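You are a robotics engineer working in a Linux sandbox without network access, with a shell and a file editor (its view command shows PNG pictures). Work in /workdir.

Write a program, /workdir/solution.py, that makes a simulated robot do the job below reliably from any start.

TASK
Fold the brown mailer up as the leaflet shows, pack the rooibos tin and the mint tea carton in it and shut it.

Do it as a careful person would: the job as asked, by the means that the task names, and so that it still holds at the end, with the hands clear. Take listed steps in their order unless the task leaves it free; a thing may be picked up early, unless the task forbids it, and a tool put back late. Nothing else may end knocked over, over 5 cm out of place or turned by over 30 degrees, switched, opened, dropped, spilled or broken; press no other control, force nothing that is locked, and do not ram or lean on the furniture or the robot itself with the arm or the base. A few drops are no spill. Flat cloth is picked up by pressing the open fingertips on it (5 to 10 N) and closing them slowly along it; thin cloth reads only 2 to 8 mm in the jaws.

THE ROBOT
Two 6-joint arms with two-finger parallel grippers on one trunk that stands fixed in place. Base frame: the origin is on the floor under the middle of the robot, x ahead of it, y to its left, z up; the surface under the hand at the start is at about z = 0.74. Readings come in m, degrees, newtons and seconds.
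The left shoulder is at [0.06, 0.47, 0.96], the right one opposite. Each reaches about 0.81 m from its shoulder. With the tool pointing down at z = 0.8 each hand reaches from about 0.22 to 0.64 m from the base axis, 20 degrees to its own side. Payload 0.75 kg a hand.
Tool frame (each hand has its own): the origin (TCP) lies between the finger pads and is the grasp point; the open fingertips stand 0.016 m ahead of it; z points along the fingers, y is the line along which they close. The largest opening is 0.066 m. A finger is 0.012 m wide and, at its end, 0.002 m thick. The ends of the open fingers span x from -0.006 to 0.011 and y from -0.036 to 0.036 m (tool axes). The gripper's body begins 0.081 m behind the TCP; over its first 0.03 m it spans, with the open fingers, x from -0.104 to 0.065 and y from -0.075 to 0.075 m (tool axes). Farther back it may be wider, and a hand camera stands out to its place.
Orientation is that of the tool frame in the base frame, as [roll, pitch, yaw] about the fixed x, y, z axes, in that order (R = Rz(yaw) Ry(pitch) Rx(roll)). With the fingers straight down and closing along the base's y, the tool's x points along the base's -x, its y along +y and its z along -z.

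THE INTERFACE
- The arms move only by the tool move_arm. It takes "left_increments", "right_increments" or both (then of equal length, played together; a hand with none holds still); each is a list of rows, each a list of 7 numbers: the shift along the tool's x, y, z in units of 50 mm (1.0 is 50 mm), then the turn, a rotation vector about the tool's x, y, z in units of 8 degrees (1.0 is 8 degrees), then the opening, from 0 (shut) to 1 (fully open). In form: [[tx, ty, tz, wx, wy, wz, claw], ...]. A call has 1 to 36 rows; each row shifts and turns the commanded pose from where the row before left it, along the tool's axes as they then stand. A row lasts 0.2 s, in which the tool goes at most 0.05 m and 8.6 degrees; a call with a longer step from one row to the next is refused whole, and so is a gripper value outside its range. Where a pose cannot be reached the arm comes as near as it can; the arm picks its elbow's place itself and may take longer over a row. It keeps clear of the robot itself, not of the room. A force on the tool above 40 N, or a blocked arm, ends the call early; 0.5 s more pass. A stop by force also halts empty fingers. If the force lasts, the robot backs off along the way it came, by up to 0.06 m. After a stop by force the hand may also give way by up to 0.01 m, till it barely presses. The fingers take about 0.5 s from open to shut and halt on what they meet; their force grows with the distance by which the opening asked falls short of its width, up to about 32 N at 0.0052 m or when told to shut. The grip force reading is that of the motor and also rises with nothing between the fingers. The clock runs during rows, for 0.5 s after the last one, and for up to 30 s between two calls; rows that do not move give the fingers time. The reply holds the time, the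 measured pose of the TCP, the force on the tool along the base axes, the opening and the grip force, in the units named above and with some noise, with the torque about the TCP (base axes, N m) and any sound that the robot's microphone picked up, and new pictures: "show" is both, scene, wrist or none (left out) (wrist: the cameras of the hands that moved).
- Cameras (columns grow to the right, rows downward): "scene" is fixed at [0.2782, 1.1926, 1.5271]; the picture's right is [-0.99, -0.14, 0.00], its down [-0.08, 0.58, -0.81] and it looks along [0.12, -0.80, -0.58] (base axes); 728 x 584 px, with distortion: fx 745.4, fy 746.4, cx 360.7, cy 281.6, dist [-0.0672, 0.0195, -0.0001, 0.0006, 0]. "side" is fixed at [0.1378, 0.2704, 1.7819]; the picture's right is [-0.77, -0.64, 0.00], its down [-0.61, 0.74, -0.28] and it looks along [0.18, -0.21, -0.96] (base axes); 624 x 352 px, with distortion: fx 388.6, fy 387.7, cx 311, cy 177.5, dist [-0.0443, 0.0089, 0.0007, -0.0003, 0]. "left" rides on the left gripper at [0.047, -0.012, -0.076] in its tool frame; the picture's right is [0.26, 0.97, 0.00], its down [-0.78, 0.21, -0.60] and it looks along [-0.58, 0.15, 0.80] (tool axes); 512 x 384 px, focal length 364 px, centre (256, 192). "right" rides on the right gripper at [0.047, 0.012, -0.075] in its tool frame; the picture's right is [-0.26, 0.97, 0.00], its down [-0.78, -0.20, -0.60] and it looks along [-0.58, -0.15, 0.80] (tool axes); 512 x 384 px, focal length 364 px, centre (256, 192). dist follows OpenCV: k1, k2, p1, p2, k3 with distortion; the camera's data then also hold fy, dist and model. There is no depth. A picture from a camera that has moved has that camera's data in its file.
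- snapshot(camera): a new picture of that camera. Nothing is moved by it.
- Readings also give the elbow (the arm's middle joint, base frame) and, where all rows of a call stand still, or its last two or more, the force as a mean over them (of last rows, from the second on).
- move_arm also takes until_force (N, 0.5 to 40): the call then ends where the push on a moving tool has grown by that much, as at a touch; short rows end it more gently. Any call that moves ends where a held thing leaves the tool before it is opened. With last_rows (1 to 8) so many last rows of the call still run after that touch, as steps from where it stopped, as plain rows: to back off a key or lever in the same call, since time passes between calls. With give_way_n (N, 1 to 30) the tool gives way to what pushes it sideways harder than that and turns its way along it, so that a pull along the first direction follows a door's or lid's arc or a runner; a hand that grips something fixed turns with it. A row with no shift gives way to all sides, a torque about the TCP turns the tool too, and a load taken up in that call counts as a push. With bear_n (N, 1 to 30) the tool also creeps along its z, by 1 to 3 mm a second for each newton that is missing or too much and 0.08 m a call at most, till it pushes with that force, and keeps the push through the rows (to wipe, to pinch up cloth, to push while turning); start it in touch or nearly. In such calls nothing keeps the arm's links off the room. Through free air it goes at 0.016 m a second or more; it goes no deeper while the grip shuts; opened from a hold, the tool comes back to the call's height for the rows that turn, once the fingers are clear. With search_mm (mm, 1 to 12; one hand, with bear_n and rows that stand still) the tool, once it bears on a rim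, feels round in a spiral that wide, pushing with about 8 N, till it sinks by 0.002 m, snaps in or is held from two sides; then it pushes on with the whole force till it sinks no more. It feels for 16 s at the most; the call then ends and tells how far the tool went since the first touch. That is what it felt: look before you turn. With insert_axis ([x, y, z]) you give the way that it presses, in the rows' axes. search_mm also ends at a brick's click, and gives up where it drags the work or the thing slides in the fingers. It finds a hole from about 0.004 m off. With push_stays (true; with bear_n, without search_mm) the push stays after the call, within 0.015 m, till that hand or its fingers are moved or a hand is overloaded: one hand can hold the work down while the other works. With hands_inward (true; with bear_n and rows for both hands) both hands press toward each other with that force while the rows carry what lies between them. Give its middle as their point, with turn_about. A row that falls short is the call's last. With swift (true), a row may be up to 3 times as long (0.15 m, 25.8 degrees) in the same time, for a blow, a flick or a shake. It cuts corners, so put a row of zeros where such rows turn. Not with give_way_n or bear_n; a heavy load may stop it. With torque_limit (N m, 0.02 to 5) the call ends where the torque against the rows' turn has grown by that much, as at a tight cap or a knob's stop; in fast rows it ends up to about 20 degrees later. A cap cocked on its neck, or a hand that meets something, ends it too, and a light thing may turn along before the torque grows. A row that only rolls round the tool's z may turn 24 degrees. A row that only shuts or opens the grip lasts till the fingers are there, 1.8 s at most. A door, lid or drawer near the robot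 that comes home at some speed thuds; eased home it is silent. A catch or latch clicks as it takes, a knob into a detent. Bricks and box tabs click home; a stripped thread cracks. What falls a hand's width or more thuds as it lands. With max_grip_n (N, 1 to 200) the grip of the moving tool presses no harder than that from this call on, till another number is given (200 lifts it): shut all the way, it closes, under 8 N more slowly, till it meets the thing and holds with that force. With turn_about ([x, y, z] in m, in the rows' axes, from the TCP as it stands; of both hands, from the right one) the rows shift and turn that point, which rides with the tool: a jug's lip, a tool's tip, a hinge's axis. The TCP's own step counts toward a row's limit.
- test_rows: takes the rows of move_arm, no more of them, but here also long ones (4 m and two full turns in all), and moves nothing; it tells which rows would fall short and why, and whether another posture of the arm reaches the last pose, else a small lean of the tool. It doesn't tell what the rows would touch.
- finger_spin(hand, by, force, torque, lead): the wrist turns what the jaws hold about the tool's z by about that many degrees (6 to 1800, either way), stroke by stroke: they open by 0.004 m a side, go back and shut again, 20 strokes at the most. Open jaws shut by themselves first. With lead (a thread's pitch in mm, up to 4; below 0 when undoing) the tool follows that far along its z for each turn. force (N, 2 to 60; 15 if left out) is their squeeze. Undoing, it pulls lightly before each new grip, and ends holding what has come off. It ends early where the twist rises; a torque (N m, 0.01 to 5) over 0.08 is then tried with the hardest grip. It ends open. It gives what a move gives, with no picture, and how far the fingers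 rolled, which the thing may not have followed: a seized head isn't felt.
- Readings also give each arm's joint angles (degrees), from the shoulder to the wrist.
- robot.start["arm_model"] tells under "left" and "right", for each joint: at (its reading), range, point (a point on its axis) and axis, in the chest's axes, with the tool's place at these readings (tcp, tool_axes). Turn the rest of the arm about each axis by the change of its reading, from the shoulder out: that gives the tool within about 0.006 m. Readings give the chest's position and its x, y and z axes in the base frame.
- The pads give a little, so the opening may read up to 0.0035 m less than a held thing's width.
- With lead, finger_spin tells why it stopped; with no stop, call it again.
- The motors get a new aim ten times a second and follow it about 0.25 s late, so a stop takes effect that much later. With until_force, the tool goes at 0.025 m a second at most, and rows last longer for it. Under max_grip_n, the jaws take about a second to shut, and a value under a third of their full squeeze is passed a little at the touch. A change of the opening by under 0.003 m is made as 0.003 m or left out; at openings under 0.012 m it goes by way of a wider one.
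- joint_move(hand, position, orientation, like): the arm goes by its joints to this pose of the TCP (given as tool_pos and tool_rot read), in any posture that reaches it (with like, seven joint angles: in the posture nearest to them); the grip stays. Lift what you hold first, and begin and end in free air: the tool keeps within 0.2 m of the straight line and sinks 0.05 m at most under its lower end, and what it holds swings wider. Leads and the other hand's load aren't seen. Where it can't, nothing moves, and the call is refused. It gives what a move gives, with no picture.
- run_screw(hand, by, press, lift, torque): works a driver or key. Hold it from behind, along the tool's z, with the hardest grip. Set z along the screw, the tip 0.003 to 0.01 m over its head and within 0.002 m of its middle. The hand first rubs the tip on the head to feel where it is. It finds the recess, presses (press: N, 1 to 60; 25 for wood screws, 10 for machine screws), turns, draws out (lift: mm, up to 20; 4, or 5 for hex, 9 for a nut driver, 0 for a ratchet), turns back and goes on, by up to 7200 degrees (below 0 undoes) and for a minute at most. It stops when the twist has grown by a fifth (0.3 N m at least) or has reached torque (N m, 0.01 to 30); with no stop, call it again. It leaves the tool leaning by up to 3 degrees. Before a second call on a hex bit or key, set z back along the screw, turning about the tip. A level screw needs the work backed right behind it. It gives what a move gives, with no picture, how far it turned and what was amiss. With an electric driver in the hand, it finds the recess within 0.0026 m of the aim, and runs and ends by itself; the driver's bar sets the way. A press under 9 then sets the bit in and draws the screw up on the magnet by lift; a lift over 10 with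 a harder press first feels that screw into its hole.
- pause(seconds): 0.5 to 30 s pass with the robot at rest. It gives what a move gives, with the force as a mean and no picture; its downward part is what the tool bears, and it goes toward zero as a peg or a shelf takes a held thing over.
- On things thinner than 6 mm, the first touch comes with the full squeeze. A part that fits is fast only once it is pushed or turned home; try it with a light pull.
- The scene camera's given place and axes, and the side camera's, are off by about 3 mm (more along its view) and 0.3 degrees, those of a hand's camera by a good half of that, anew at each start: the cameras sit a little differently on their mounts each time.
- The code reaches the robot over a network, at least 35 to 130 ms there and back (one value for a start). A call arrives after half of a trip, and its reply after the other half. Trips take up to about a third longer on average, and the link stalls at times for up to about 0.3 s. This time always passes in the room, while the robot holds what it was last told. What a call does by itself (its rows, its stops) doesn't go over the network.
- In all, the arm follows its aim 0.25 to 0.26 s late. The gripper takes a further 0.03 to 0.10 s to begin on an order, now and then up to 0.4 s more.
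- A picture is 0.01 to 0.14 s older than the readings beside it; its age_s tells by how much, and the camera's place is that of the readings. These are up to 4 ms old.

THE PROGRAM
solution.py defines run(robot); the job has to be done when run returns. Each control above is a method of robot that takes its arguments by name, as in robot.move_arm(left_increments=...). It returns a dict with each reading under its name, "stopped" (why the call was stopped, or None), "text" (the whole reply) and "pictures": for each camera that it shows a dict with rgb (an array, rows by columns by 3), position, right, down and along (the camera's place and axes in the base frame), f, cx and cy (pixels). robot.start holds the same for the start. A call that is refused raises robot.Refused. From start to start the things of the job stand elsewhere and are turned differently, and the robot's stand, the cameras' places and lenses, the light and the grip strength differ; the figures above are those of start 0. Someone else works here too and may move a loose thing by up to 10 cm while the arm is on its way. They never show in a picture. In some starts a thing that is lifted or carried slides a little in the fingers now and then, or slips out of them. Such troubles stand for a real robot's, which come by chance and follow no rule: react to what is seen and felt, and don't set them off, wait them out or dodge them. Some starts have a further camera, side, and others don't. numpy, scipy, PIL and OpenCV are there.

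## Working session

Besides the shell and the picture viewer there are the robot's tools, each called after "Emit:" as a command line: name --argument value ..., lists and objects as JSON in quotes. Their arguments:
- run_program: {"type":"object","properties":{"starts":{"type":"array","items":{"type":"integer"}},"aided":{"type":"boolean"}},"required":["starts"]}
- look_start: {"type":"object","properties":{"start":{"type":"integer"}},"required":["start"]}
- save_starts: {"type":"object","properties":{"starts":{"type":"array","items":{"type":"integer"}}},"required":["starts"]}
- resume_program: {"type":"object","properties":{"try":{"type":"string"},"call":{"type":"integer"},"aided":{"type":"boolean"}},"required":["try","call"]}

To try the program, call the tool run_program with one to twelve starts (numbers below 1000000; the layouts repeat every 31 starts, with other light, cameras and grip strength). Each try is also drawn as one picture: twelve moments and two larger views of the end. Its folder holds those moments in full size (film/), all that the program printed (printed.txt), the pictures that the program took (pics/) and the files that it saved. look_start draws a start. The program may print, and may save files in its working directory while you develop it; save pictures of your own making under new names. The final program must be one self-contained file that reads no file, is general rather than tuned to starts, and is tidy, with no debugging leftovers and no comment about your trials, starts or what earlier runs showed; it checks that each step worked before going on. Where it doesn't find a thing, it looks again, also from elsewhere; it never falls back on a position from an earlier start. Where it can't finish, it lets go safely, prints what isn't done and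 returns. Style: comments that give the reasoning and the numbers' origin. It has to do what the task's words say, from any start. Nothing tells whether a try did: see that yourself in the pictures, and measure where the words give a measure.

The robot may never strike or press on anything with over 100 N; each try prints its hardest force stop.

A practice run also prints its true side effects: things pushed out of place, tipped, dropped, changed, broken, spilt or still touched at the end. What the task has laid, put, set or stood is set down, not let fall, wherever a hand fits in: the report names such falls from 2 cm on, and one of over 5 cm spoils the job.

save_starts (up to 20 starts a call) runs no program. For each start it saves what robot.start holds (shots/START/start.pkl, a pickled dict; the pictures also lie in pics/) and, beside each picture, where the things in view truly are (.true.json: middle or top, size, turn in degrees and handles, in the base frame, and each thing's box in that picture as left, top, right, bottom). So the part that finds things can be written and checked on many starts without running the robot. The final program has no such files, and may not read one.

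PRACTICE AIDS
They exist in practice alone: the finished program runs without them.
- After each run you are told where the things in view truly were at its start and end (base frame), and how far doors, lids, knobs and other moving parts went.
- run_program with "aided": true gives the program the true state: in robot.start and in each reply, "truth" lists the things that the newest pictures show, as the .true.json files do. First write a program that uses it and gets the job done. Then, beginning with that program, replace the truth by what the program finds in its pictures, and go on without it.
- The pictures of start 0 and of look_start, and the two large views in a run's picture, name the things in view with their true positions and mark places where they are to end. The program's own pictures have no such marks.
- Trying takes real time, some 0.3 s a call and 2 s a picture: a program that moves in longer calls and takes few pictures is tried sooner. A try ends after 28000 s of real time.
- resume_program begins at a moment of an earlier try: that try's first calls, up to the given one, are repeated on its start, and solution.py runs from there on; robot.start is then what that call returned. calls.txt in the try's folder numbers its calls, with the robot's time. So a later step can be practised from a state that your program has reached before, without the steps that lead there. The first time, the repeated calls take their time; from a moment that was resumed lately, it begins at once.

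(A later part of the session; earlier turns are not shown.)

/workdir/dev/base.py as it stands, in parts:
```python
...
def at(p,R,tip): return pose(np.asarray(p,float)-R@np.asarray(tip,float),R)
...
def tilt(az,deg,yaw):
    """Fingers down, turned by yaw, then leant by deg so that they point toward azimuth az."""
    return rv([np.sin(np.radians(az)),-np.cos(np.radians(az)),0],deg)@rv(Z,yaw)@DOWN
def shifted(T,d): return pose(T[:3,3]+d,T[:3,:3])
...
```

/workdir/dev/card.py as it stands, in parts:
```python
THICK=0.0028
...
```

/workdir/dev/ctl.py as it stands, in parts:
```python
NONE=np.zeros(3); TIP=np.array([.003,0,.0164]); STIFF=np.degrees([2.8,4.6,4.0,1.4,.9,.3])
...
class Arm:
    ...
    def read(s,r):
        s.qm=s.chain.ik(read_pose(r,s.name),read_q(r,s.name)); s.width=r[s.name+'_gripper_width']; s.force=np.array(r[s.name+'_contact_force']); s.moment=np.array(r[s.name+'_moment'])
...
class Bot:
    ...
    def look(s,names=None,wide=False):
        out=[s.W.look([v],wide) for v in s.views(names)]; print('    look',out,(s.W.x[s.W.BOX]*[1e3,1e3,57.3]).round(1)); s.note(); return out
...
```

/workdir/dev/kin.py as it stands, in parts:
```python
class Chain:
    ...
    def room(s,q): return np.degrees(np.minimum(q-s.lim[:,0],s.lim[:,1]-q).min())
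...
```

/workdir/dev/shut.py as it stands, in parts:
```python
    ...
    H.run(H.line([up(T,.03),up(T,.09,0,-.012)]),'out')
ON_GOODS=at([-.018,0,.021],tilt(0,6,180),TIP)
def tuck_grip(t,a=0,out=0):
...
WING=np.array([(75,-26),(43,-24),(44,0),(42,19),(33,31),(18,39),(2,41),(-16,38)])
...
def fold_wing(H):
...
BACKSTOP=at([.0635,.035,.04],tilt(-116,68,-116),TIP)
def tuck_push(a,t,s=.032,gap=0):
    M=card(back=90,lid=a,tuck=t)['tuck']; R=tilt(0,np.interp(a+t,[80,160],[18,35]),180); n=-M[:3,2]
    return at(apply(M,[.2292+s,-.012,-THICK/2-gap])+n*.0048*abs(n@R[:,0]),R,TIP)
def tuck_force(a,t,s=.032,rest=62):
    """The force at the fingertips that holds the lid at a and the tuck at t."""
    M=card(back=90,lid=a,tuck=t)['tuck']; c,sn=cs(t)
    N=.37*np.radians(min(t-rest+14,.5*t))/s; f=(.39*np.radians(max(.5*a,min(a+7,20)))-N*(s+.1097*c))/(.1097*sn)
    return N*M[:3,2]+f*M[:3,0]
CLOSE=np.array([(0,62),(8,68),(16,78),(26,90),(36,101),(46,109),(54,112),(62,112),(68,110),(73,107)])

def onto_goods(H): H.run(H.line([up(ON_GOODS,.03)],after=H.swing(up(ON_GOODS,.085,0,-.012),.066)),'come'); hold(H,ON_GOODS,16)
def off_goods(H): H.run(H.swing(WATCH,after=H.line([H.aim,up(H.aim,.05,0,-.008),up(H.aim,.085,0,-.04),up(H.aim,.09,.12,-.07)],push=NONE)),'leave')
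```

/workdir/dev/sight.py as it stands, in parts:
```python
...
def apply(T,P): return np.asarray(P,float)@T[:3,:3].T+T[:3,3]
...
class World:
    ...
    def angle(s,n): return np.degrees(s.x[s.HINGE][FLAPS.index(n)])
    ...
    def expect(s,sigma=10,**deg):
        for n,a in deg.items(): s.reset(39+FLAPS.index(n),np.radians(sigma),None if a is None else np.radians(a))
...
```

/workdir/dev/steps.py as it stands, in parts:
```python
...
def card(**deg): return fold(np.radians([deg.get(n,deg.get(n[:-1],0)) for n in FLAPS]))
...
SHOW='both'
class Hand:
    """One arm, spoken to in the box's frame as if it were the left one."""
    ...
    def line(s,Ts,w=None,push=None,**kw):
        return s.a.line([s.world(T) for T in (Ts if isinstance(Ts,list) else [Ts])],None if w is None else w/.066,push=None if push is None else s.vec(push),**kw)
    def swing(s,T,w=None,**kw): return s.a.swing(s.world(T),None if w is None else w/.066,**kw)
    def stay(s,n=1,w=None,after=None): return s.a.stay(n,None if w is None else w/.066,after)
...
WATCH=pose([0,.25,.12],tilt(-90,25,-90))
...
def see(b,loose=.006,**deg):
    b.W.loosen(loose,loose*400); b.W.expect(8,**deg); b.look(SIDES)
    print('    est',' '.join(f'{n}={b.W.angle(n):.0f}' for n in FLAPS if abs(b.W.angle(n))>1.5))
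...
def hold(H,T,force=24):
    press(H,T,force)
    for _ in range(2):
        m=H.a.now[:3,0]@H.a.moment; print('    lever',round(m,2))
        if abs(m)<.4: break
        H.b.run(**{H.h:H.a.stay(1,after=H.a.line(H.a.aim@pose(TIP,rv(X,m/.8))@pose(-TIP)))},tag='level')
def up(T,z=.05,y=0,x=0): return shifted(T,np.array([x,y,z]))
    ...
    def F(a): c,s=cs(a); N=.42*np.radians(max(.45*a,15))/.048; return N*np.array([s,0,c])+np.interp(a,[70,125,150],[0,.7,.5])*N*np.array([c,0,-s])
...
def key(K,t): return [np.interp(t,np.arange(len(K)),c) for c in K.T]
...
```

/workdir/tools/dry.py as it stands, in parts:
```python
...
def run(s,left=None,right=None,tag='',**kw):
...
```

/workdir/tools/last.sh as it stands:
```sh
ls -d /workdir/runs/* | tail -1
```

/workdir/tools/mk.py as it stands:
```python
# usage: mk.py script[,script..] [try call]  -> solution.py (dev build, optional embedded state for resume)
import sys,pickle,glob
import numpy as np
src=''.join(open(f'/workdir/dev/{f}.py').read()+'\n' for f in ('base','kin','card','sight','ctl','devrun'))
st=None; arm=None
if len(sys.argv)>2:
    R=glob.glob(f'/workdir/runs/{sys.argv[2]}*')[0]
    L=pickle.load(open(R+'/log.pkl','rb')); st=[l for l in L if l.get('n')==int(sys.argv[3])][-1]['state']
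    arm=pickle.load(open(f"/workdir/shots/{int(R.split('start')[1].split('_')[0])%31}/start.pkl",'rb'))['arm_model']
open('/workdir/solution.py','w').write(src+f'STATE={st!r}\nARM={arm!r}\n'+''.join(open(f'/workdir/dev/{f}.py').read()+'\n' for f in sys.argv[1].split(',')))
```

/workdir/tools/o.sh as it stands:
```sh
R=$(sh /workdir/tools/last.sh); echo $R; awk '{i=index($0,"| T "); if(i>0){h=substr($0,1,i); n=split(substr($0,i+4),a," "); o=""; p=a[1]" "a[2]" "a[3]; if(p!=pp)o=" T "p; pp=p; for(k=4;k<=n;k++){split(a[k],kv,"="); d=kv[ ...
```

```bash
cd /workdir; sh tools/o.sh 80 170
```

```text
/workdir/runs/065_start18
#163 come r -9 1 53 e 1 1 5 F -6 -9 3 w66 | T 412 -2 -3 back=89 bearR=90 fearL=90 fearR=90 front=89 innerL=92 innerR=88 outerL=90 outerR=90 topL=87 topR=91
#164 press r -9 -3 18 e 1 -3 0 F 3 6 17 w66 | bearL=90
#165 drag r -36 -1 19 e -4 -3 0 F 8 4 7 w66 | 
#166 leave r 0 -250 121 e 0 0 1 F 6 3 -4 w66 | T 386 1 -1 wingL=2
    look [(298, 596)] [385.1  -3.   -0.8]
    est front=90 back=90 fearL=90 bearL=90 wingL=4 outerL=90 topL=90 innerL=90 fearR=90 bearR=90 outerR=90 topR=90 innerR=90
#168 above l -16 315 59 e -1 -3 -1 F 1 0 4 w66 |
#169 down l -15 317 20 e 0 -2 0 F 1 -1 3 w66 | 
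#170 grip l -14 316 21 e 1 -3 1 F 6 -3 0 w50 | 
#171 raise l -13 317 116 e 1 -1 1 F 0 0 -6 w50 |
#173 carry l -16 31 115 e 1 -1 -1 F -6 11 0 w50 |
#174 lower l -2 34 23 e 3 2 0 F -1 1 8 w50 |
#175 open l 0 31 27 e 5 -1 3 F 0 -1 -5 w57 |
#176 out l -14 30 114 e 2 -2 1 F 0 -1 -6 w57 |
#177 leave l 0 249 118 e 0 -1 -2 F 1 -1 4 w57 |
#178 above r 21 -286 62 e 1 1 2 F 1 1 4 w66 |
#179 down r 20 -286 22 e 0 1 2 F 2 0 4 w66 | 
#180 grip r 20 -289 20 e 0 -1 0 F -1 0 5 w44 | 
#181 raise r 21 -286 116 e 1 2 1 F 1 0 -6 w44 |
#182 carry r -16 -32 117 e 1 0 2 F -7 -12 0 w44 |
#183 lower r -3 -34 24 e 2 -2 1 F 0 1 8 w44 |
#184 open r 1 -30 29 e 5 2 5 F -1 -2 -5 w53 | T 386 1 0
#185 out r -15 -31 115 e 1 1 1 F 0 0 -6 w53 |
    look [(53, 123)] [383.9   1.3  -1.1]
    est front=90 back=90 fearL=90 bearL=90 wingL=4 outerL=90 topL=90 innerL=90 fearR=90 bearR=90 outerR=90 topR=89 innerR=89
#186 come r -20 -1 70 e 2 -1 3 F 0 0 3 w66 |
#187 press r -22 -1 36 e 1 -1 -1 F 6 8 19 w66 |
    lever 0.47
#188 level r -22 -2 36 e 1 -1 -1 F 6 10 4 w66 | 
    lever 0.26
#189 straddle l 57 73 205 e 0 -2 -2 F -8 5 2 w50 |
#190 grasp l 56 73 205 e -1 -2 -2 F 7 -6 -1 w2 |
#191 t40 l 34 72 198 e -2 -3 -1 F 5 -5 1 w2 | T 386 1 -1 tuck=35
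#192 t80 l 26 73 180 e 1 -2 0 F 4 -3 5 w2 |   ODD {'the right wrist leant on something, up to 4 N': ''}
T 387 1 0 back=89 fearL=90 fearR=90 front=89 innerL=92 innerR=88 outerR=90 topL=87 topR=91 tuck=77 wingL=2
#193 t110 l 27 73 164 e 1 -2 0 F -8 5 7 w2 |   ODD {'the right wrist leant on something, up to 4 N': ''}
T 387 2 0 back=89 bearR=90 fearL=90 fearR=90 front=89 innerL=92 innerR=88 outerR=90 topR=91 tuck=109 wingL=2
#194 wait l 27 73 164 e 0 -1 0 F 6 -5 -2 w2 | T 387 2 0 tuck=108
#195 back l 30 74 190 e 2 -1 0 F -2 1 -8 w30 |   ODD {'the right wrist leant on something, up to 12 N': ''}
T 389 2 0 back=90 fearL=90 fearR=90 front=90 innerL=92 innerR=88 outerR=90 topL=87 topR=91 tuck=60 wingL=2
#196 out l 6 194 201 e -1 -3 0 F 7 -2 -7 w30 | T 389 2 0
    look [(106, 310)] [383.9   1.3  -1.1]
    est front=90 back=90 tuck=62 fearL=90 bearL=90 wingL=4 outerL=90 topL=90 innerL=90 fearR=90 bearR=90 outerR=90 topR=89 innerR=89
#197 behind l 106 144 119 e 1 -2 0 F -9 3 5 w50 |
#198 sweep l 53 137 118 e 2 1 -1 F 10 0 -8 w50 | T 389 3 0 back=91 wingL=41
   CLOSE sweep: hands 8
#199 sweep l 46 87 119 e 3 0 0 F -7 6 5 w50 | T 389 2 0 wingL=118
#200 pinch l 57 85 119 e 1 -1 0 F -7 5 4 w4 | wingL=172
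#201 out l 51 175 130 e 0 -2 1 F 6 -2 -7 w60 | wingL=98
#202 watch l 1 249 120 e 1 -1 0 F 9 -3 -3 w66 |
#203 leave r 1 -250 120 e 1 0 0 F 9 4 -3 w66 |
    look [(343, 649)] [388.7   1.2   0. ]
    est front=90 back=90 tuck=62 fearL=90 bearL=90 wingL=99 outerL=90 topL=90 innerL=90 fearR=90 bearR=90 outerR=90 topR=89 innerR=89
```

```bash
cd /workdir
cat >> dev/shut.py <<'E'
def shut_lid(H,O):
    b=H.b; a=b.W.angle('lid'); t=b.W.angle('tuck'); K=CLOSE.astype(float); K[0]=a,t; S=BACKSTOP
    b.run(**{O.h:O.line([up(S,.01,0,.02),S],v=.01,after=O.swing(up(S,.03,.13,.03),0)),H.h:H.line(tuck_push(a,t,gap=.012),after=H.swing(up(tuck_push(a,t,gap=.02),.0,.16),.066))},tag='stations',show=SHOW)
    H.run(H.line(tuck_push(a,t),push=tuck_force(a,t),v=.004),'touch')
    for i,j in ((0,2),(2,4),(4,6),(6,8),(8,9)):
        rows=back=None
        for u in np.arange(i,j,.25)+.25:
            k=key(K,u); F=tuck_force(*k); rows=H.line(tuck_push(*k),push=F,after=rows); back=O.line(S,push=-X*max(F[0]-1.5,0),after=back)
        b.run(**{H.h:rows,O.h:back},tag=f'close{j}',show=SHOW)
    b.run(**{H.h:H.line([up(H.aim,.004,0,-.012),up(H.aim,.05,0,-.012)],push=NONE,v=.008),O.h:O.line([O.aim,up(O.aim,.01,0,.015)],push=NONE,v=.008)},tag='release',show=SHOW)
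def lid_press(a,u=.095): return at(apply(card(back=90,lid=a)['lid'],[.1195+u,0,-THICK/2]),tilt(0,8,180),TIP)
def press_lid(H,a):
    H.run(H.line(up(lid_press(a),.03)),'over')
    H.run(H.line([lid_press(k) for k in np.linspace(a,90,5)],push=[-Z*f for f in (1,4,5,6,7)],v=.006),'press')
    H.run(H.stay(15,after=H.line(lid_press(92),push=-Z*10)),'home')
    H.run(H.swing(WATCH,after=H.line([H.aim,up(H.aim,.05)],push=NONE,v=.01)),'off')
E
cat > dev/e31.py <<'E'
def job(b):
    L,R=Hand(b,'left'),Hand(b,'right'); T=ON_GOODS
    L.run(L.line([up(T,.085,0,-.045),up(T,.05,0,-.01),up(T,.03)],after=L.swing(up(T,.09,.12,-.07),.066)),'come'); hold(L,T,16)
    fold_wing(R); R.run(R.swing(WATCH,.066),'watch'); off_goods(L); see(b,.003,wingR=98,tuck=None,lid=None)
    shut_lid(L,R); press_lid(L,72); R.run(R.swing(WATCH,.066,after=R.line(up(R.aim,.05,.12))),'watch'); see(b,lid=90,tuck=90)
E
python3 tools/mk.py steps,shut,e31 065 203 && python3 tools/dry.py 065 203 | cut -c1-110
```

```text
come l 24 q 58 50 61 -5 67 -121 |q5| 46 jump 9 tuck* 3
press l 8 q 58 52 61 -5 63 -121 |q5| 63 jump 1 wingL* 6
    lever -0.06
behind r 16 q 16 45 93 97 70 -136 |q5| 45 jump 5 wingR 10
sweep r 12 q 19 40 106 103 69 -144 |q5| 69 jump 1 wingR 0
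   CLOSE sweep: hands 7
sweep r 10 q 26 41 103 108 65 -143 |q5| 65 jump 1 wingR 9
pinch r 22 q 25 43 100 106 65 -141 |q5| 65 jump 0 wingR 0
out r 10 q 14 37 110 98 72 -144 |q5| 65 jump 2 wingR* 21
watch r 12 q 22 14 117 36 45 -89 |q5| 45 jump 6 wingR 17
leave l 30 q 22 14 117 35 44 -93 |q5| 44 jump 9 tuck* 1
    est front=90 back=90 tuck=62 fearL=90 bearL=90 wingL=99 outerL=90 topL=90 innerL=90 fearR=90 bearR=90 wing
stations l 25 q 58 49 34 -15 88 -124 |q5| 45 jump 13 tuck 7
stations r 28 q 27 65 60 75 76 -120 |q5| 47 jump 5 back 0
touch l 3 q 58 47 39 -15 84 -123 |q5| 84 jump 2 tuck 1
close2 l 8 q 63 41 57 -19 74 -115 |q5| 74 jump 3 tuck 0
close2 r 8 q 27 65 60 75 76 -120 |q5| 76 jump 0 back 0
close4 l 8 q 68 38 71 -31 63 -100 |q5| 63 jump 3 tuck 14
close4 r 8 q 27 65 60 75 76 -120 |q5| 76 jump 0 back 0
close6 l 8 q 71 40 77 -39 58 -90 |q5| 58 jump 2 front 28
close6 r 8 q 27 65 60 75 76 -120 |q5| 76 jump 0 back 0
   CLOSE close8: left stand 4
close8 l 8 q 72 42 79 -41 56 -86 |q5| 56 jump 1 front 7
close8 r 8 q 27 65 60 75 76 -120 |q5| 76 jump 0 back 0
   CLOSE close9: left stand -0
close9 l 4 q 72 43 79 -41 55 -85 |q5| 55 jump 0 front 2
close9 r 4 q 27 65 60 75 76 -120 |q5| 76 jump 0 back 0
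   CLOSE release: left stand -4Traceback (most recent call last):
  File "/workdir/tools/dry.py", line 19, in <module>
    G['job'](Bot(R))
    ~~~~~~~~^^^^^^^^
  File "<string>", line 756, in job
  File "<string>", line 744, in shut_lid
  File "/workdir/tools/dry.py", line 7, in run
    plans={h:list(p) for h,p in (('left',left),('right',right)) if p}; n=max(map(len,plans.values())); s.check(plans,n,tag)
                                                                                                       ~~~~~~~^^^^^^^^^^^^^
  File "<string>", line 441, in check
Failed: release: left stand would collide [0.3887 0.0012 0.0006]
```

```bash
cd /workdir; python3 - <<'E'
s=open('dev/shut.py').read()
s=s.replace("[18,35]","[18,30]").replace("up(H.aim,.004,0,-.012),up(H.aim,.05,0,-.012)","up(H.aim,.008,0,-.01),up(H.aim,.05,0,-.012)")
s=s.replace("ON_GOODS=at([-.018,0,.021],tilt(0,6,180),TIP)","ON_GOODS=at([-.014,0,.021],tilt(0,12,180),TIP)\nWAY_IN=[at([x,y,z],tilt(0,p,180),TIP) for x,y,z,p in ((-.03,.14,.1,28),(-.025,0,.085,28),(-.015,0,.045,19))]")
a=s.index('def onto_goods'); c=s.index('def shut_lid')
s=s[:a]+'''def onto_goods(H,inside=False): H.run(H.line(WAY_IN[1:],after=None if inside else H.swing(WAY_IN[0],.066),w=.066),'come'); hold(H,ON_GOODS,16)
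def off_goods(H): H.run(H.swing(WATCH,after=H.line([H.aim]+WAY_IN[::-1],push=NONE)),'leave')
'''+s[c:]
open('dev/shut.py','w').write(s)
E
cat > dev/e31.py <<'E'
def job(b):
    L,R=Hand(b,'left'),Hand(b,'right'); onto_goods(L)
    fold_wing(R); R.run(R.swing(WATCH,.066),'watch'); off_goods(L); see(b,.003,wingR=98,tuck=None,lid=None)
    shut_lid(L,R); press_lid(L,72); R.run(R.swing(WATCH,.066,after=R.line(up(R.aim,.05,.12))),'watch'); see(b,lid=90,tuck=90)
E
python3 tools/mk.py steps,shut,e31 065 203 && python3 tools/dry.py 065 203 | cut -c1-110 | grep -vE '^(sweep|close[246])'
```

```text
come l 25 q 62 47 70 -20 56 -109 |q5| 41 jump 7 front 13
press l 7 q 60 51 65 -12 59 -116 |q5| 58 jump 4 front 7
    lever -0.06
behind r 16 q 16 45 93 97 70 -136 |q5| 45 jump 5 wingR 10
pinch r 22 q 25 43 100 106 65 -141 |q5| 65 jump 0 wingR 0
out r 10 q 14 37 110 98 72 -144 |q5| 65 jump 2 wingR* 21
watch r 12 q 22 14 117 36 45 -89 |q5| 45 jump 6 wingR 17
leave l 31 q 22 14 117 35 44 -93 |q5| 41 jump 7 front 7
    est front=90 back=90 tuck=62 fearL=90 bearL=90 wingL=99 outerL=90 topL=90 innerL=90 fearR=90 bearR=90 wing
stations l 25 q 58 49 34 -15 88 -124 |q5| 45 jump 13 tuck 7
stations r 28 q 27 65 60 75 76 -120 |q5| 47 jump 5 back 0
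touch l 3 q 58 47 39 -15 84 -123 |q5| 84 jump 2 tuck 1
close8 l 8 q 70 42 77 -34 56 -93 |q5| 56 jump 0 front 7
close8 r 8 q 27 65 60 75 76 -120 |q5| 76 jump 0 back 0
close9 l 4 q 71 43 77 -34 55 -91 |q5| 55 jump 0 front 2
close9 r 4 q 27 65 60 75 76 -120 |q5| 76 jump 0 back 0
release l 9 q 72 37 76 -32 61 -94 |q5| 56 jump 1 front 5
release r 5 q 27 66 54 74 78 -116 |q5| 76 jump 2 back 0
over l 4 q 60 42 61 -7 74 -119 |q5| 62 jump 7 tuck* 19
press l 13 q 61 45 66 -7 65 -118 |q5| 65 jump 1 tuck* 1
home l 16 q 61 46 66 -7 65 -118 |q5| 65 jump 0 front 5
off l 24 q 22 14 117 35 44 -93 |q5| 44 jump 4 wingL 0
watch r 17 q 22 14 117 36 45 -89 |q5| 45 jump 5 lid 9
    est front=90 back=90 lid=90 tuck=90 fearL=90 bearL=90 wingL=99 outerL=90 topL=90 innerL=90 fearR=90 bearR=
```

Emit:
resume_program --try "065_start18" --call 203 --aided true

```text
start 18: the program ran to its end; ended at 701 s after 22 calls; force stops 0; side effects: none; picture: runs/066_start18/film.png
truly, at the start (base frame, m): brown mailer middle [0.304, -0.007, 0.741], turned -88.0 degrees; rooibos tin middle [0.378, 0.31, 0.749], turned -57.0 degrees; brown mailer inside top [0.308, -0.006, 0.743], turned -88.0 degrees; mint tea carton middle [0.396, -0.294, 0.749], turned 32.0 degrees; brown mailer right back ear middle [0.396, -0.123, 0.741], turned to 0.0 degrees (shut 90.0, open 0.0); brown mailer right wall top middle [0.311, -0.171, 0.741], turned to 0.0 degrees (shut 90.0, open 0.0); brown mailer right inner wall middle [0.312, -0.206, 0.741], turned to 0.0 degrees (shut 90.0, open 0.0); brown mailer right outer wall middle [0.31, -0.137, 0.741], turned to -0.0 degrees (shut 90.0, open 0.0); brown mailer right lid wing middle [0.483, -0.11, 0.741], turned to 0.0 degrees (shut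 90.0, open 0.0); brown mailer right front ear middle [0.223, -0.13, 0.741], turned to -0.0 degrees (shut 90.0, open 0.0); brown mailer left inner wall middle [0.296, 0.192, 0.741], turned to 0.0 degrees (shut 90.0, open 0.0); brown mailer back wall middle [0.392, -0.003, 0.741], turned to -0.0 degrees (shut 90.0, open 0.0); brown mailer left wall top middle [0.298, 0.158, 0.741], turned to 0.0 degrees (shut 90.0, open 0.0); brown mailer left back ear middle [0.386, 0.117, 0.741], turned to 0.0 degrees (shut 90.0, open 0.0); brown mailer left outer wall middle [0.299, 0.123, 0.741], turned to -0.0 degrees (shut 90.0, open 0.0); brown mailer lid middle [0.479, 0.0, 0.741], turned to -0.0 degrees (shut 90.0, open 0.0)
truly, at the end (base frame, m): brown mailer middle [0.464, 0.058, 0.741], turned -124.0 degrees; rooibos tin middle [0.485, 0.08, 0.752], turned -34.0 degrees; brown mailer inside top [0.467, 0.056, 0.743], turned -124.0 degrees; mint tea carton middle [0.443, 0.024, 0.752], turned 147.0 degrees; brown mailer left wall top middle [0.518, 0.136, 0.805], turned to 87.4 degrees (shut 90.0, open 0.0); brown mailer front wall middle [0.418, 0.089, 0.773], turned to 90.7 degrees (shut 90.0, open 0.0); brown mailer left outer wall middle [0.52, 0.139, 0.773], turned to 89.6 degrees (shut 90.0, open 0.0); brown mailer left inner wall middle [0.516, 0.133, 0.774], turned to 91.9 degrees (shut 90.0, open 0.0); brown mailer left lid wing middle [0.529, 0.115, 0.853], turned to 97.7 degrees (shut 90.0, open 0.0); brown mailer tuck flap middle [0.467, 0.056, 0.916], turned to 65.5 degrees (shut 90.0, open 0.0); brown mailer right lid wing middle [0.435, -0.024, 0.853], turned to 98.0 degrees (shut 90.0, open 0.0); brown mailer right wall top middle [0.41, -0.021, 0.804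], turned to 90.7 degrees (shut 90.0, open 0.0); brown mailer right outer wall middle [0.409, -0.024, 0.773], turned to 89.6 degrees (shut 90.0, open 0.0); brown mailer lid middle [0.501, 0.033, 0.858], turned to 14.0 degrees (shut 90.0, open 0.0); brown mailer right inner wall middle [0.413, -0.018, 0.773], turned to 88.6 degrees (shut 90.0, open 0.0); brown mailer back wall middle [0.511, 0.026, 0.773], turned to 89.5 degrees (shut 90.0, open 0.0)
truly, parts that move: brown mailer right back ear turns from 90 (shut) to 0 (open) degrees: 0 at the start, 0 to 89.5 on the way, 89.5 at the end; brown mailer right wall top turns from 90 (shut) to 0 (open) degrees: 0 at the start, 0 to 91.4 on the way, 90.7 at the end; brown mailer right inner wall turns from 90 (shut) to 0 (open) degrees: 0 at the start, 0 to 88.6 on the way, 88.6 at the end; brown mailer right outer wall turns from 90 (shut) to 0 (open) degrees: -0 at the start, -0 to 89.6 on the way, 89.6 at the end; brown mailer right lid wing turns from 90 (shut) to 0 (open) degrees: 0 at the start, 0 to 172 on the way, 98 at the end; brown mailer right front ear turns from 90 (shut) to 0 (open) degrees: -0 at the start, -0 to 89.6 on the way, 89.6 at the end; brown mailer left inner wall turns from 90 (shut) to 0 (open) degrees: 0 at the start, 0 to 91.9 on the way, 91.9 at the end; brown mailer back wall turns from 90 (shut) to 0 (open) degrees: -0 at the start, -0 to 91.2 on the way, 89.5 at the end
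```

```bash
cd /workdir; sh tools/o.sh 80 190
```

```text
/workdir/runs/066_start18
#204 come l -19 1 61 e 4 1 2 F -6 11 2 w66 | T 389 2 0 back=90 bearL=90 fearL=90 fearR=90 front=90 innerL=92 innerR=88 outerR=90 topL=87 topR=91 wingL=98
#205 press l -17 2 36 e 3 2 0 F 4 -8 17 w66 | T 389 3 0
    lever -0.33
#206 behind r 107 -143 121 e 1 2 2 F -8 -2 4 w50 | tuck=59
#207 sweep r 55 -138 119 e 4 -3 -1 F 10 -1 -9 w50 | lid=4 wingR=32
#208 sweep r 47 -87 120 e 4 -1 1 F -8 -6 5 w50 | wingR=116
#209 pinch r 57 -86 121 e 1 1 2 F -8 -5 4 w5 | wingR=172
#210 out r 51 -177 130 e 0 1 0 F 8 3 -8 w60 | wingR=98
#211 watch r 1 -250 120 e 1 0 0 F 9 3 -4 w66 |
#212 leave l 0 249 120 e 0 -1 0 F 7 -5 -4 w66 | bearR=90 outerL=90
    look [(199, 543)] [388.7   1.2   0. ]
    est front=90 back=90 tuck=62 fearL=90 bearL=90 wingL=99 outerL=90 topL=90 innerL=90 fearR=90 bearR=90 wingR=98 outerR=90 topR=89 innerR=89
#213 stations l 28 -13 220 e 1 -1 1 F -11 18 -4 w66 | #213 stations r 71 -47 49 e 1 1 0 F 14 8 -9 w0 |
#214 touch l 23 -12 204 e 2 0 -4 F 12 -19 3 w66 |
#215 close2 l -10 -10 183 e 5 2 -2 F 8 -14 2 w66 | #215 close2 r 69 -46 49 e -1 1 1 F 14 7 -9 w0 | lid=16 tuck=80
#216 close4 l -33 -10 156 e 9 2 11 F 0 -9 9 w66 | #216 close4 r 62 -45 50 e -7 2 1 F 6 1 -1 w0 | lid=32 tuck=106
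#217 close6 l -53 -11 111 e 2 1 -1 F -10 0 10 w66 | #217 close6 r 64 -47 51 e -5 0 2 F 14 4 -2 w0 | T 391 1 0 lid=40 tuck=116
#218 close8 l -43 -3 85 e 20 9 -1 F 1 -1 4 w66 | #218 close8 r 53 -41 53 e -17 7 4 F 0 -1 -3 w0 | T 378 5 -1 lid=18 tuck=67
#219 close9 l -44 -4 77 e 20 8 0 F 1 0 5 w66 | #219 close9 r 53 -41 54 e -17 7 5 F 0 0 -2 w0 | tuck=75
#220 release l -75 -13 127 e 2 -1 0 F 1 -1 -5 w66 | #220 release r 87 -47 62 e 3 1 3 F -13 -6 6 w0 | tuck=66
#221 over l -37 -1 141 e 2 -1 0 F -7 14 -1 w66 | T 395 10 0 lid=15
#222 press l -43 2 80 e 1 2 -2 F 1 -3 16 w65 | T 405 10 0 lid=20 tuck=89
#223 home l -42 2 80 e 2 2 2 F -2 4 19 w65 |
#224 off l 0 249 120 e 0 -1 0 F 8 -4 -3 w66 | T 464 58 -34 lid=14 tuck=66
#225 watch r 1 -250 121 e 1 0 1 F 10 3 -4 w66 |
    look [(57, 562)] [388.7   1.2   0. ]
    est front=90 back=90 lid=90 tuck=90 fearL=90 bearL=90 wingL=99 outerL=90 topL=90 innerL=90 fearR=90 bearR=90 wingR=98 outerR=90 topR=89 innerR=89
```

```bash
cd /workdir
python3 - <<'E'
s=open('dev/shut.py').read()
a=s.index('def tuck_push'); c=s.index('def tuck_force')
s=s[:a]+'''def tuck_push(a,t,s=.03,gap=0,yaw=0):
    M=card(back=90,lid=a,tuck=t)['tuck']; R=tilt(0,np.interp(a+t,[95,165],[16,48]),yaw); n=-M[:3,2]
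    return at(apply(M,[.2292+s,-.012,-THICK/2-gap])+n*.0048*abs(n@R[:,0]),R,TIP)
'''+s[c:]
s=s.replace("def tuck_force(a,t,s=.032,rest=62)","def tuck_force(a,t,s=.03,rest=62)").replace("N=.37*np.radians","N=.3*np.radians")
s=s.replace("CLOSE=np.array([(0,62),(8,68),(16,78),(26,90),(36,101),(46,109),(54,112),(62,112),(68,110),(73,107)])","CLOSE=np.array([(25,62),(28,80),(34,96),(42,108),(50,114),(60,114),(67,111),(71,107)])")
a=s.index('def shut_lid'); c=s.index('def lid_press')
s=s[:a]+'''def lean_lid(H):
    b=H.b; a=b.W.angle('lid'); t=b.W.angle('tuck'); P=lambda a,gap=0:tuck_push(a,t+3,gap=gap,yaw=180)
    H.run(H.line(P(a,.012),after=H.swing(up(P(a,.02),.0,.16),.066)),'over')
    H.run(H.stay(10,after=H.line([P(k) for k in np.linspace(a,45,10)],push=-2.5*Z,v=.008)),'lean')
    H.run(H.line([P(35),P(25),P(22,.02)],push=[-Z,NONE,NONE],v=.012),'back')
def shut_lid(H,O):
    b=H.b; S=BACKSTOP
    b.run(**{O.h:O.line([up(S,.01,0,.02),S],v=.01,after=O.swing(up(S,.03,.13,.03),0)),H.h:H.stay(2,after=H.swing(tuck_push(25,62,gap=.025)))},tag='stations',show=SHOW)
    b.W.expect(4,lid=25,tuck=62); b.look([H.h]); K=CLOSE.astype(float); K[0]=b.W.angle('lid'),b.W.angle('tuck'); print(K[0])
    H.run(H.line([tuck_push(*K[0],gap=.006),tuck_push(*K[0])],push=[NONE,tuck_force(*K[0])],v=.005),'touch'); d=np.zeros(3)
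    for i in range(len(K)-1):
        rows=back=None
        for u in i+np.arange(1,5)/4:
            k=key(K,u); F=tuck_force(*k); rows=H.line(shifted(tuck_push(*k),d),push=F,after=rows); back=O.line(S,push=-X*np.clip(F[0],2,7),after=back)
        b.run(**{H.h:H.stay(1,after=rows),O.h:back},tag=f'close{K[i+1]}',show=SHOW)
        e=(apply(tuck_push(*k),TIP)-apply(H.now,TIP))*[1,0,1]; d=np.clip(d+.7*e,-.02,.02); print('   ',(e*1e3).round())
    b.run(**{H.h:H.line([up(H.now,.004,0,-.015),up(H.now,.05,0,-.015)],push=NONE,v=.008),O.h:O.line([O.aim,up(O.aim,.01,0,.015)],push=NONE,v=.008)},tag='release',show=SHOW)
'''+s[c:]
s=s.replace("tilt(0,8,180),TIP)\ndef press_lid","tilt(0,0,0),TIP)\ndef press_lid")
open('dev/shut.py','w').write(s)
E
cat > dev/e31.py <<'E'
def job(b):
    L,R=Hand(b,'left'),Hand(b,'right'); lean_lid(L)
    shut_lid(L,R); press_lid(L,70); R.run(R.swing(WATCH,.066,after=R.line(up(R.aim,.05,.12))),'watch'); see(b,lid=90,tuck=90)
E
python3 tools/mk.py steps,shut,e31 066 212 && python3 tools/dry.py 066 212 | cut -c1-110 | grep -vE '^(close.* r |    \[)'
```

```text
over l 25 q 57 51 30 -13 90 -125 |q5| 45 jump 15 tuck 6
lean l 30 q 68 38 69 -23 66 -105 |q5| 66 jump 3 tuck 0
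back l 7 q 62 41 50 -14 81 -118 |q5| 69 jump 4 tuck 12
stations l 30 q 62 42 49 -13 82 61 |q5| 81 jump 7 tuck 0
stations r 28 q 27 65 60 75 76 -120 |q5| 47 jump 5 back 0
[25. 62.]
touch l 6 q 62 42 54 -14 78 63 |q5| 78 jump 1 tuck 0
close[28. 80.] l 5 q 64 40 62 -20 71 68 |q5| 71 jump 3 tuck 0
close[34. 96.] l 5 q 68 38 71 -33 63 80 |q5| 63 jump 3 tuck 0
close[ 42. 108.] l 5 q 72 39 77 -46 60 93 |q5| 60 jump 3 tuck 0
close[ 50. 114.] l 5 q 74 41 80 -55 59 103 |q5| 59 jump 3 tuck 6
close[ 60. 114.] l 5 q 75 42 81 -57 59 106 |q5| 59 jump 1 tuck 19
close[ 67. 111.] l 5 q 75 44 82 -57 58 108 |q5| 58 jump 0 front 6
close[ 71. 107.] l 5 q 76 44 82 -58 58 109 |q5| 58 jump 0 front 3
release l 8 q 77 38 82 -55 62 105 |q5| 58 jump 1 front 9
release r 5 q 27 66 54 74 78 -116 |q5| 76 jump 2 back 0
over l 8 q 57 47 51 1 83 55 |q5| 60 jump 8 tuck 1
press l 13 q 57 49 58 1 73 56 |q5| 73 jump 1 tuck* 0
home l 16 q 57 50 58 1 73 56 |q5| 73 jump 0 tuck* 2
off l 25 q 22 14 117 35 44 -93 |q5| 44 jump 9 tuck 0
watch r 17 q 22 14 117 36 45 -89 |q5| 45 jump 5 back 10
    est front=90 back=90 lid=90 tuck=90 fearL=90 bearL=90 wingL=99 outerL=90 topL=90 innerL=90 fearR=90 bearR=
```

Emit:
resume_program --try "066_start18" --call 212 --aided true

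```text
start 18: the program ran to its end; ended at 718 s after 18 calls; force stops 0; side effects: none; picture: runs/067_start18/film.png
truly, at the start (base frame, m): brown mailer middle [0.304, -0.007, 0.741], turned -88.0 degrees; rooibos tin middle [0.378, 0.31, 0.749], turned -57.0 degrees; brown mailer inside top [0.308, -0.006, 0.743], turned -88.0 degrees; mint tea carton middle [0.396, -0.294, 0.749], turned 32.0 degrees; brown mailer right back ear middle [0.396, -0.123, 0.741], turned to 0.0 degrees (shut 90.0, open 0.0); brown mailer right wall top middle [0.311, -0.171, 0.741], turned to 0.0 degrees (shut 90.0, open 0.0); brown mailer right inner wall middle [0.312, -0.206, 0.741], turned to 0.0 degrees (shut 90.0, open 0.0); brown mailer right outer wall middle [0.31, -0.137, 0.741], turned to -0.0 degrees (shut 90.0, open 0.0); brown mailer right lid wing middle [0.483, -0.11, 0.741], turned to 0.0 degrees (shut 90.0, open 0.0); brown mailer right front ear middle [0.223, -0.13, 0.741], turned to -0.0 degrees (shut 90.0, open 0.0); brown mailer left inner wall middle [0.296, 0.192, 0.741], turned to 0.0 degrees (shut 90.0, open 0.0); brown mailer back wall middle [0.392, -0.003, 0.741], turned to -0.0 degrees (shut 90.0, open 0.0); brown mailer left wall top middle [0.298, 0.158, 0.741], turned to 0.0 degrees (shut 90.0, open 0.0); brown mailer left back ear middle [0.386, 0.117, 0.741], turned to 0.0 degrees (shut 90.0, open 0.0); brown mailer left outer wall middle [0.299, 0.123, 0.741], turned to -0.0 degrees (shut 90.0, open 0.0); brown mailer lid middle [0.479, 0.0, 0.741], turned to -0.0 degrees (shut 90.0, open 0.0)
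truly, at the end (base frame, m): brown mailer middle [0.416, 0.007, 0.741], turned -99.0 degrees; rooibos tin middle [0.426, 0.035, 0.752], turned -9.0 degrees; mint tea carton middle [0.413, -0.034, 0.752], turned 172.0 degrees; brown mailer left wall top middle [0.43, 0.101, 0.805], turned to 87.4 degrees (shut 90.0, open 0.0); brown mailer left front ear middle [0.399, 0.105, 0.771], turned to 89.7 degrees (shut 90.0, open 0.0); brown mailer right wall top middle [0.401, -0.088, 0.804], turned to 90.7 degrees (shut 90.0, open 0.0); brown mailer right lid wing middle [0.422, -0.079, 0.851], turned to 98.0 degrees (shut 90.0, open 0.0); brown mailer left lid wing middle [0.447, 0.087, 0.851], turned to 96.3 degrees (shut 90.0, open 0.0); brown mailer left outer wall middle [0.43, 0.104, 0.773], turned to 89.6 degrees (shut 90.0, open 0.0); brown mailer left inner wall middle [0.429, 0.097, 0.774], turned to 91.9 degrees (shut 90.0, open 0.0); brown mailer right outer wall middle [0.401, -0.091, 0.773], turned to 89.6 degrees (shut 90.0, open 0.0); brown mailer right back ear middle [0.433, -0.092, 0.772], turned to 89.5 degrees (shut 90.0, open 0.0); brown mailer right inner wall middle [0.402, -0.084, 0.773], turned to 88.6 degrees (shut 90.0, open 0.0); brown mailer tuck flap middle [0.415, 0.007, 0.918], turned to 56.9 degrees (shut 90.0, open 0.0); brown mailer front wall middle [0.36, 0.015, 0.773], turned to 90.6 degrees (shut 90.0, open 0.0); brown mailer lid middle [0.457, 0.0, 0.857], turned to 16.0 degrees (shut 90.0, open 0.0)
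truly, parts that move: brown mailer right back ear turns from 90 (shut) to 0 (open) degrees: 0 at the start, 0 to 89.5 on the way, 89.5 at the end; brown mailer right wall top turns from 90 (shut) to 0 (open) degrees: 0 at the start, 0 to 91 on the way, 90.7 at the end; brown mailer right inner wall turns from 90 (shut) to 0 (open) degrees: 0 at the start, 0 to 88.6 on the way, 88.6 at the end; brown mailer right outer wall turns from 90 (shut) to 0 (open) degrees: -0 at the start, -0 to 89.6 on the way, 89.6 at the end; brown mailer right lid wing turns from 90 (shut) to 0 (open) degrees: 0 at the start, 0 to 172 on the way, 98 at the end; brown mailer right front ear turns from 90 (shut) to 0 (open) degrees: -0 at the start, -0 to 89.6 on the way, 89.6 at the end; brown mailer left inner wall turns from 90 (shut) to 0 (open) degrees: 0 at the start, 0 to 91.9 on the way, 91.9 at the end; brown mailer back wall turns from 90 (shut) to 0 (open) degrees: -0 at the start, -0 to 91.2 on the way, 89.4 at the end
```

```bash
cd /workdir; sh tools/o.sh 80 190
```

```text
/workdir/runs/067_start18
#213 over l 29 -12 218 e 1 0 2 F -9 15 -4 w66 | T 389 3 0 back=90 front=90 innerL=92 outerR=90 topR=91 tuck=59 wingL=98 wingR=98
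#214 lean l -57 -12 148 e 2 0 1 F 5 -13 1 w66 | T 387 3 0 lid=38 tuck=80
#215 back l -19 -12 205 e 2 0 -1 F -8 14 -2 w66 | T 388 2 0 lid=18 tuck=60
#216 stations l -18 -12 211 e 2 0 1 F -5 9 -1 w66 | #216 stations r 71 -48 50 e 1 -1 1 F 15 8 -10 w0 | bearR=90 outerL=90 topL=87
    look [(73, 124)] [388.2  -0.1   0. ]
[21.1844 59.3992]
#217 touch l -14 -13 190 e -1 -1 -2 F -1 1 4 w66 | tuck=66
#218 close[28. 80.] l -24 -11 170 e 3 1 0 F 6 -15 3 w66 | #218 close[28. 80.] r 64 -46 51 e -6 2 2 F -2 -1 -4 w0 | lid=25 tuck=87
    [-3. -0.  0.]
#219 close[34. 96.] l -33 -10 156 e 5 2 2 F 2 -14 4 w66 | #219 close[34. 96.] r 63 -45 52 e -7 3 3 F 1 0 0 w0 | T 388 3 0 lid=31 tuck=100
    [-2. -0. -3.]
#220 close[ 42. 108.] l -43 -10 134 e 4 2 0 F -6 -2 10 w66 | #220 close[ 42. 108.] r 62 -45 52 e -7 2 3 F 8 2 0 w0 | lid=39 tuck=116
    [-0. -0.  1.]
#221 close[ 50. 114.] l -49 -11 119 e 4 1 0 F -8 0 8 w66 | #221 close[ 50. 114.] r 63 -46 53 e -7 2 5 F 11 2 -1 w0 | T 388 2 0 innerR=88
    [-0. -0.  1.]
#222 close[ 60. 114.] l -47 -3 98 e 14 9 -5 F 1 -2 2 w66 | #222 close[ 60. 114.] r 58 -42 54 e -11 6 5 F 12 6 -6 w0 | T 383 4 0 lid=18 tuck=67
    [-10.  -0.   5.]
#223 close[ 67. 111.] l -54 -2 91 e 17 10 -3 F 1 -2 2 w66 | #223 close[ 67. 111.] r 58 -42 54 e -12 6 5 F 10 6 -6 w0 |
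    [-6. -0. -1.]
#224 close[ 71. 107.] l -62 -3 85 e 17 9 -1 F 1 -3 2 w66 | #224 close[ 71. 107.] r 58 -42 54 e -12 6 5 F 9 5 -5 w0 | T 383 4 -1
    [-2. -0. -2.]
#225 release l -76 -4 136 e 1 -1 1 F 0 0 -6 w66 | #225 release r 87 -47 62 e 3 1 3 F -9 -5 5 w0 |
#226 over l -28 -1 147 e 2 -1 2 F -10 14 0 w66 | T 386 3 0 TILT9 fearL=90 lid=16
#227 press l -37 2 80 e -2 2 -2 F 3 -3 13 w65 | T 401 3 0 tuck=82
#228 home l -36 1 80 e -1 1 1 F -5 8 15 w65 |
#229 off l 0 249 122 e 0 -1 2 F 9 -3 -4 w66 | T 417 7 -8 tuck=57 wingL=96
#230 watch r 1 -250 121 e 1 0 1 F 10 3 -4 w66 | T 416 7 -9
    look [(194, 523)] [388.2  -0.1   0. ]
    est front=90 back=90 lid=90 tuck=90 fearL=90 bearL=90 wingL=98 outerL=90 topL=90 innerL=90 fearR=90 bearR=90 wingR=98 outerR=90 topR=89 innerR=89
```

```bash
cd /workdir; python3 tools/pics.py 214:s,214:l,220:l,221:s,221:l,221:r 3 1.0
```

```text
(no output)
```

View /workdir/tmp/v.png

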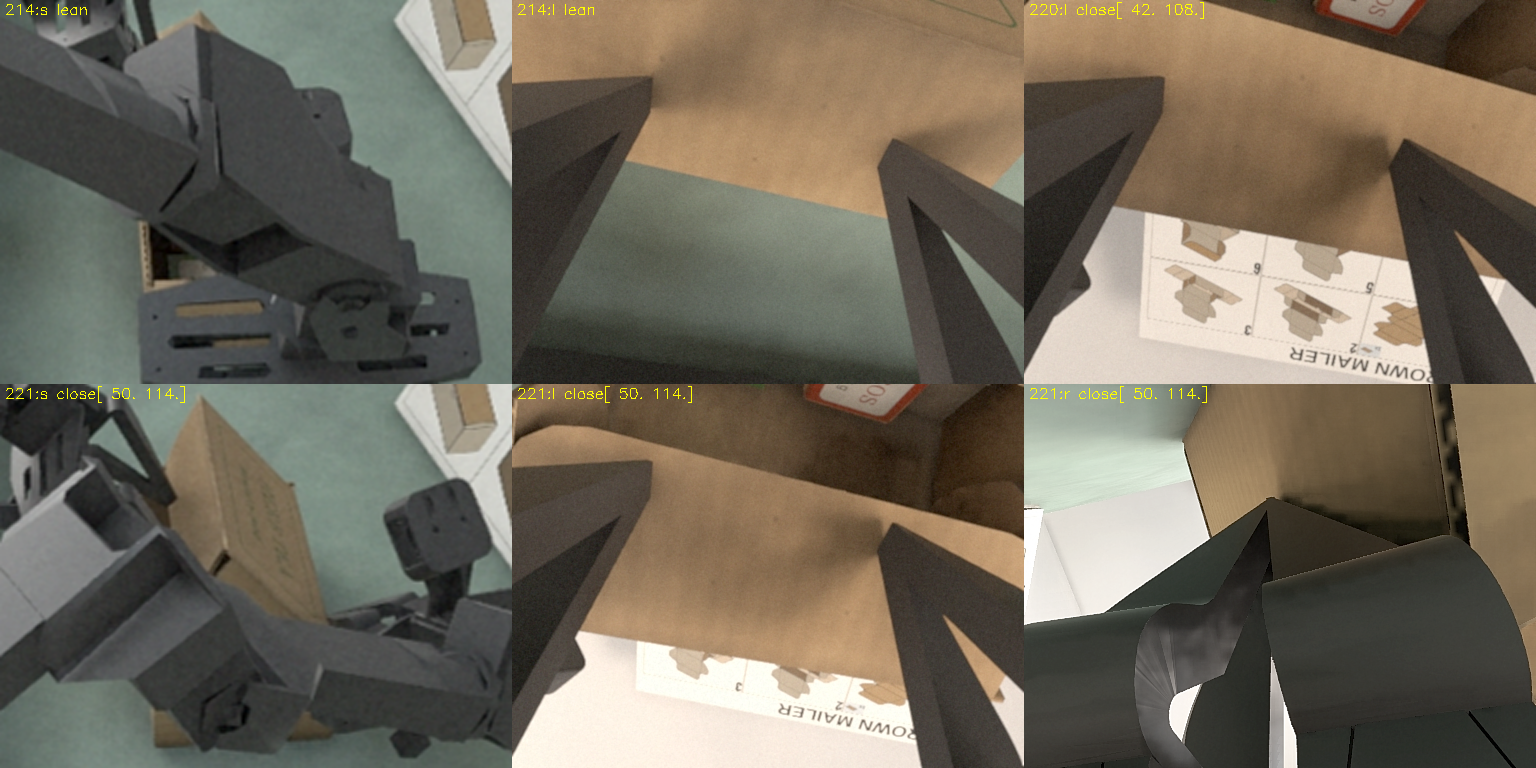

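```bash
cd /workdir; cat > dev/e32.py <<'E'
def job(b):
    L,R=Hand(b,'left'),Hand(b,'right'); P=lambda a,gap=0:tuck_push(a,61,.008,gap,180)
    b.run(left=L.line(P(18,.012)),right=R.swing(at([-.09,.12,.085],tilt(-35,55,-125),TIP)),tag='over',show='both')
    for a,f in ((28,2),(35,3),(40,4),(45,5),(50,7),(55,9)):
        b.run(left=L.stay(3,after=L.line(P(a),push=-f*Z,v=.006)),right=R.stay(1),tag=f'a{a}',show='both')
E
python3 tools/mk.py steps,shut,e32 067 215 && python3 tools/dry.py 067 215 | cut -c1-110 | head -5
```

```text
   CLOSE over: right stand -5Traceback (most recent call last):
  File "/workdir/tools/dry.py", line 19, in <module>
    G['job'](Bot(R))
    ~~~~~~~~^^^^^^^^
  File "<string>", line 762, in job
  File "/workdir/tools/dry.py", line 7, in run
    plans={h:list(p) for h,p in (('left',left),('right',right)) if p}; n=max(map(len,plans.values())); s.check(plans,n,tag)
                                                                                                       ~~~~~~~^^^^^^^^^^^^^
  File "<string>", line 441, in check
Failed: over: right stand would collide [0.3887 0.0012 0.0006]
```

```bash
cd /workdir; sed -i 's/at(\[-.09,.12,.085\],tilt(-35,55,-125),TIP)/at([0,.135,.085],tilt(-90,25,-90),TIP)/' dev/e32.py; python3 tools/mk.py steps,shut,e32 067 215 && python3 tools/dry.py 067 215 | cut -c1-110 | head -5
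```

```text
   CLOSE over: hands 0
over l 2 q 59 46 42 -13 84 -122 |q5| 82 jump 4 tuck 1
over r 5 q 36 24 104 34 41 -73 |q5| 41 jump 5 front 31
   CLOSE a28: hands -3Traceback (most recent call last):
  File "/workdir/tools/dry.py", line 19, in <module>
    G['job'](Bot(R))
    ~~~~~~~~^^^^^^^^
  File "<string>", line 764, in job
  File "/workdir/tools/dry.py", line 7, in run
    plans={h:list(p) for h,p in (('left',left),('right',right)) if p}; n=max(map(len,plans.values())); s.check(plans,n,tag)
                                                                                                       ~~~~~~~^^^^^^^^^^^^^
  File "<string>", line 441, in check
Failed: a28: hands would collide [0.3887 0.0012 0.0006]
```

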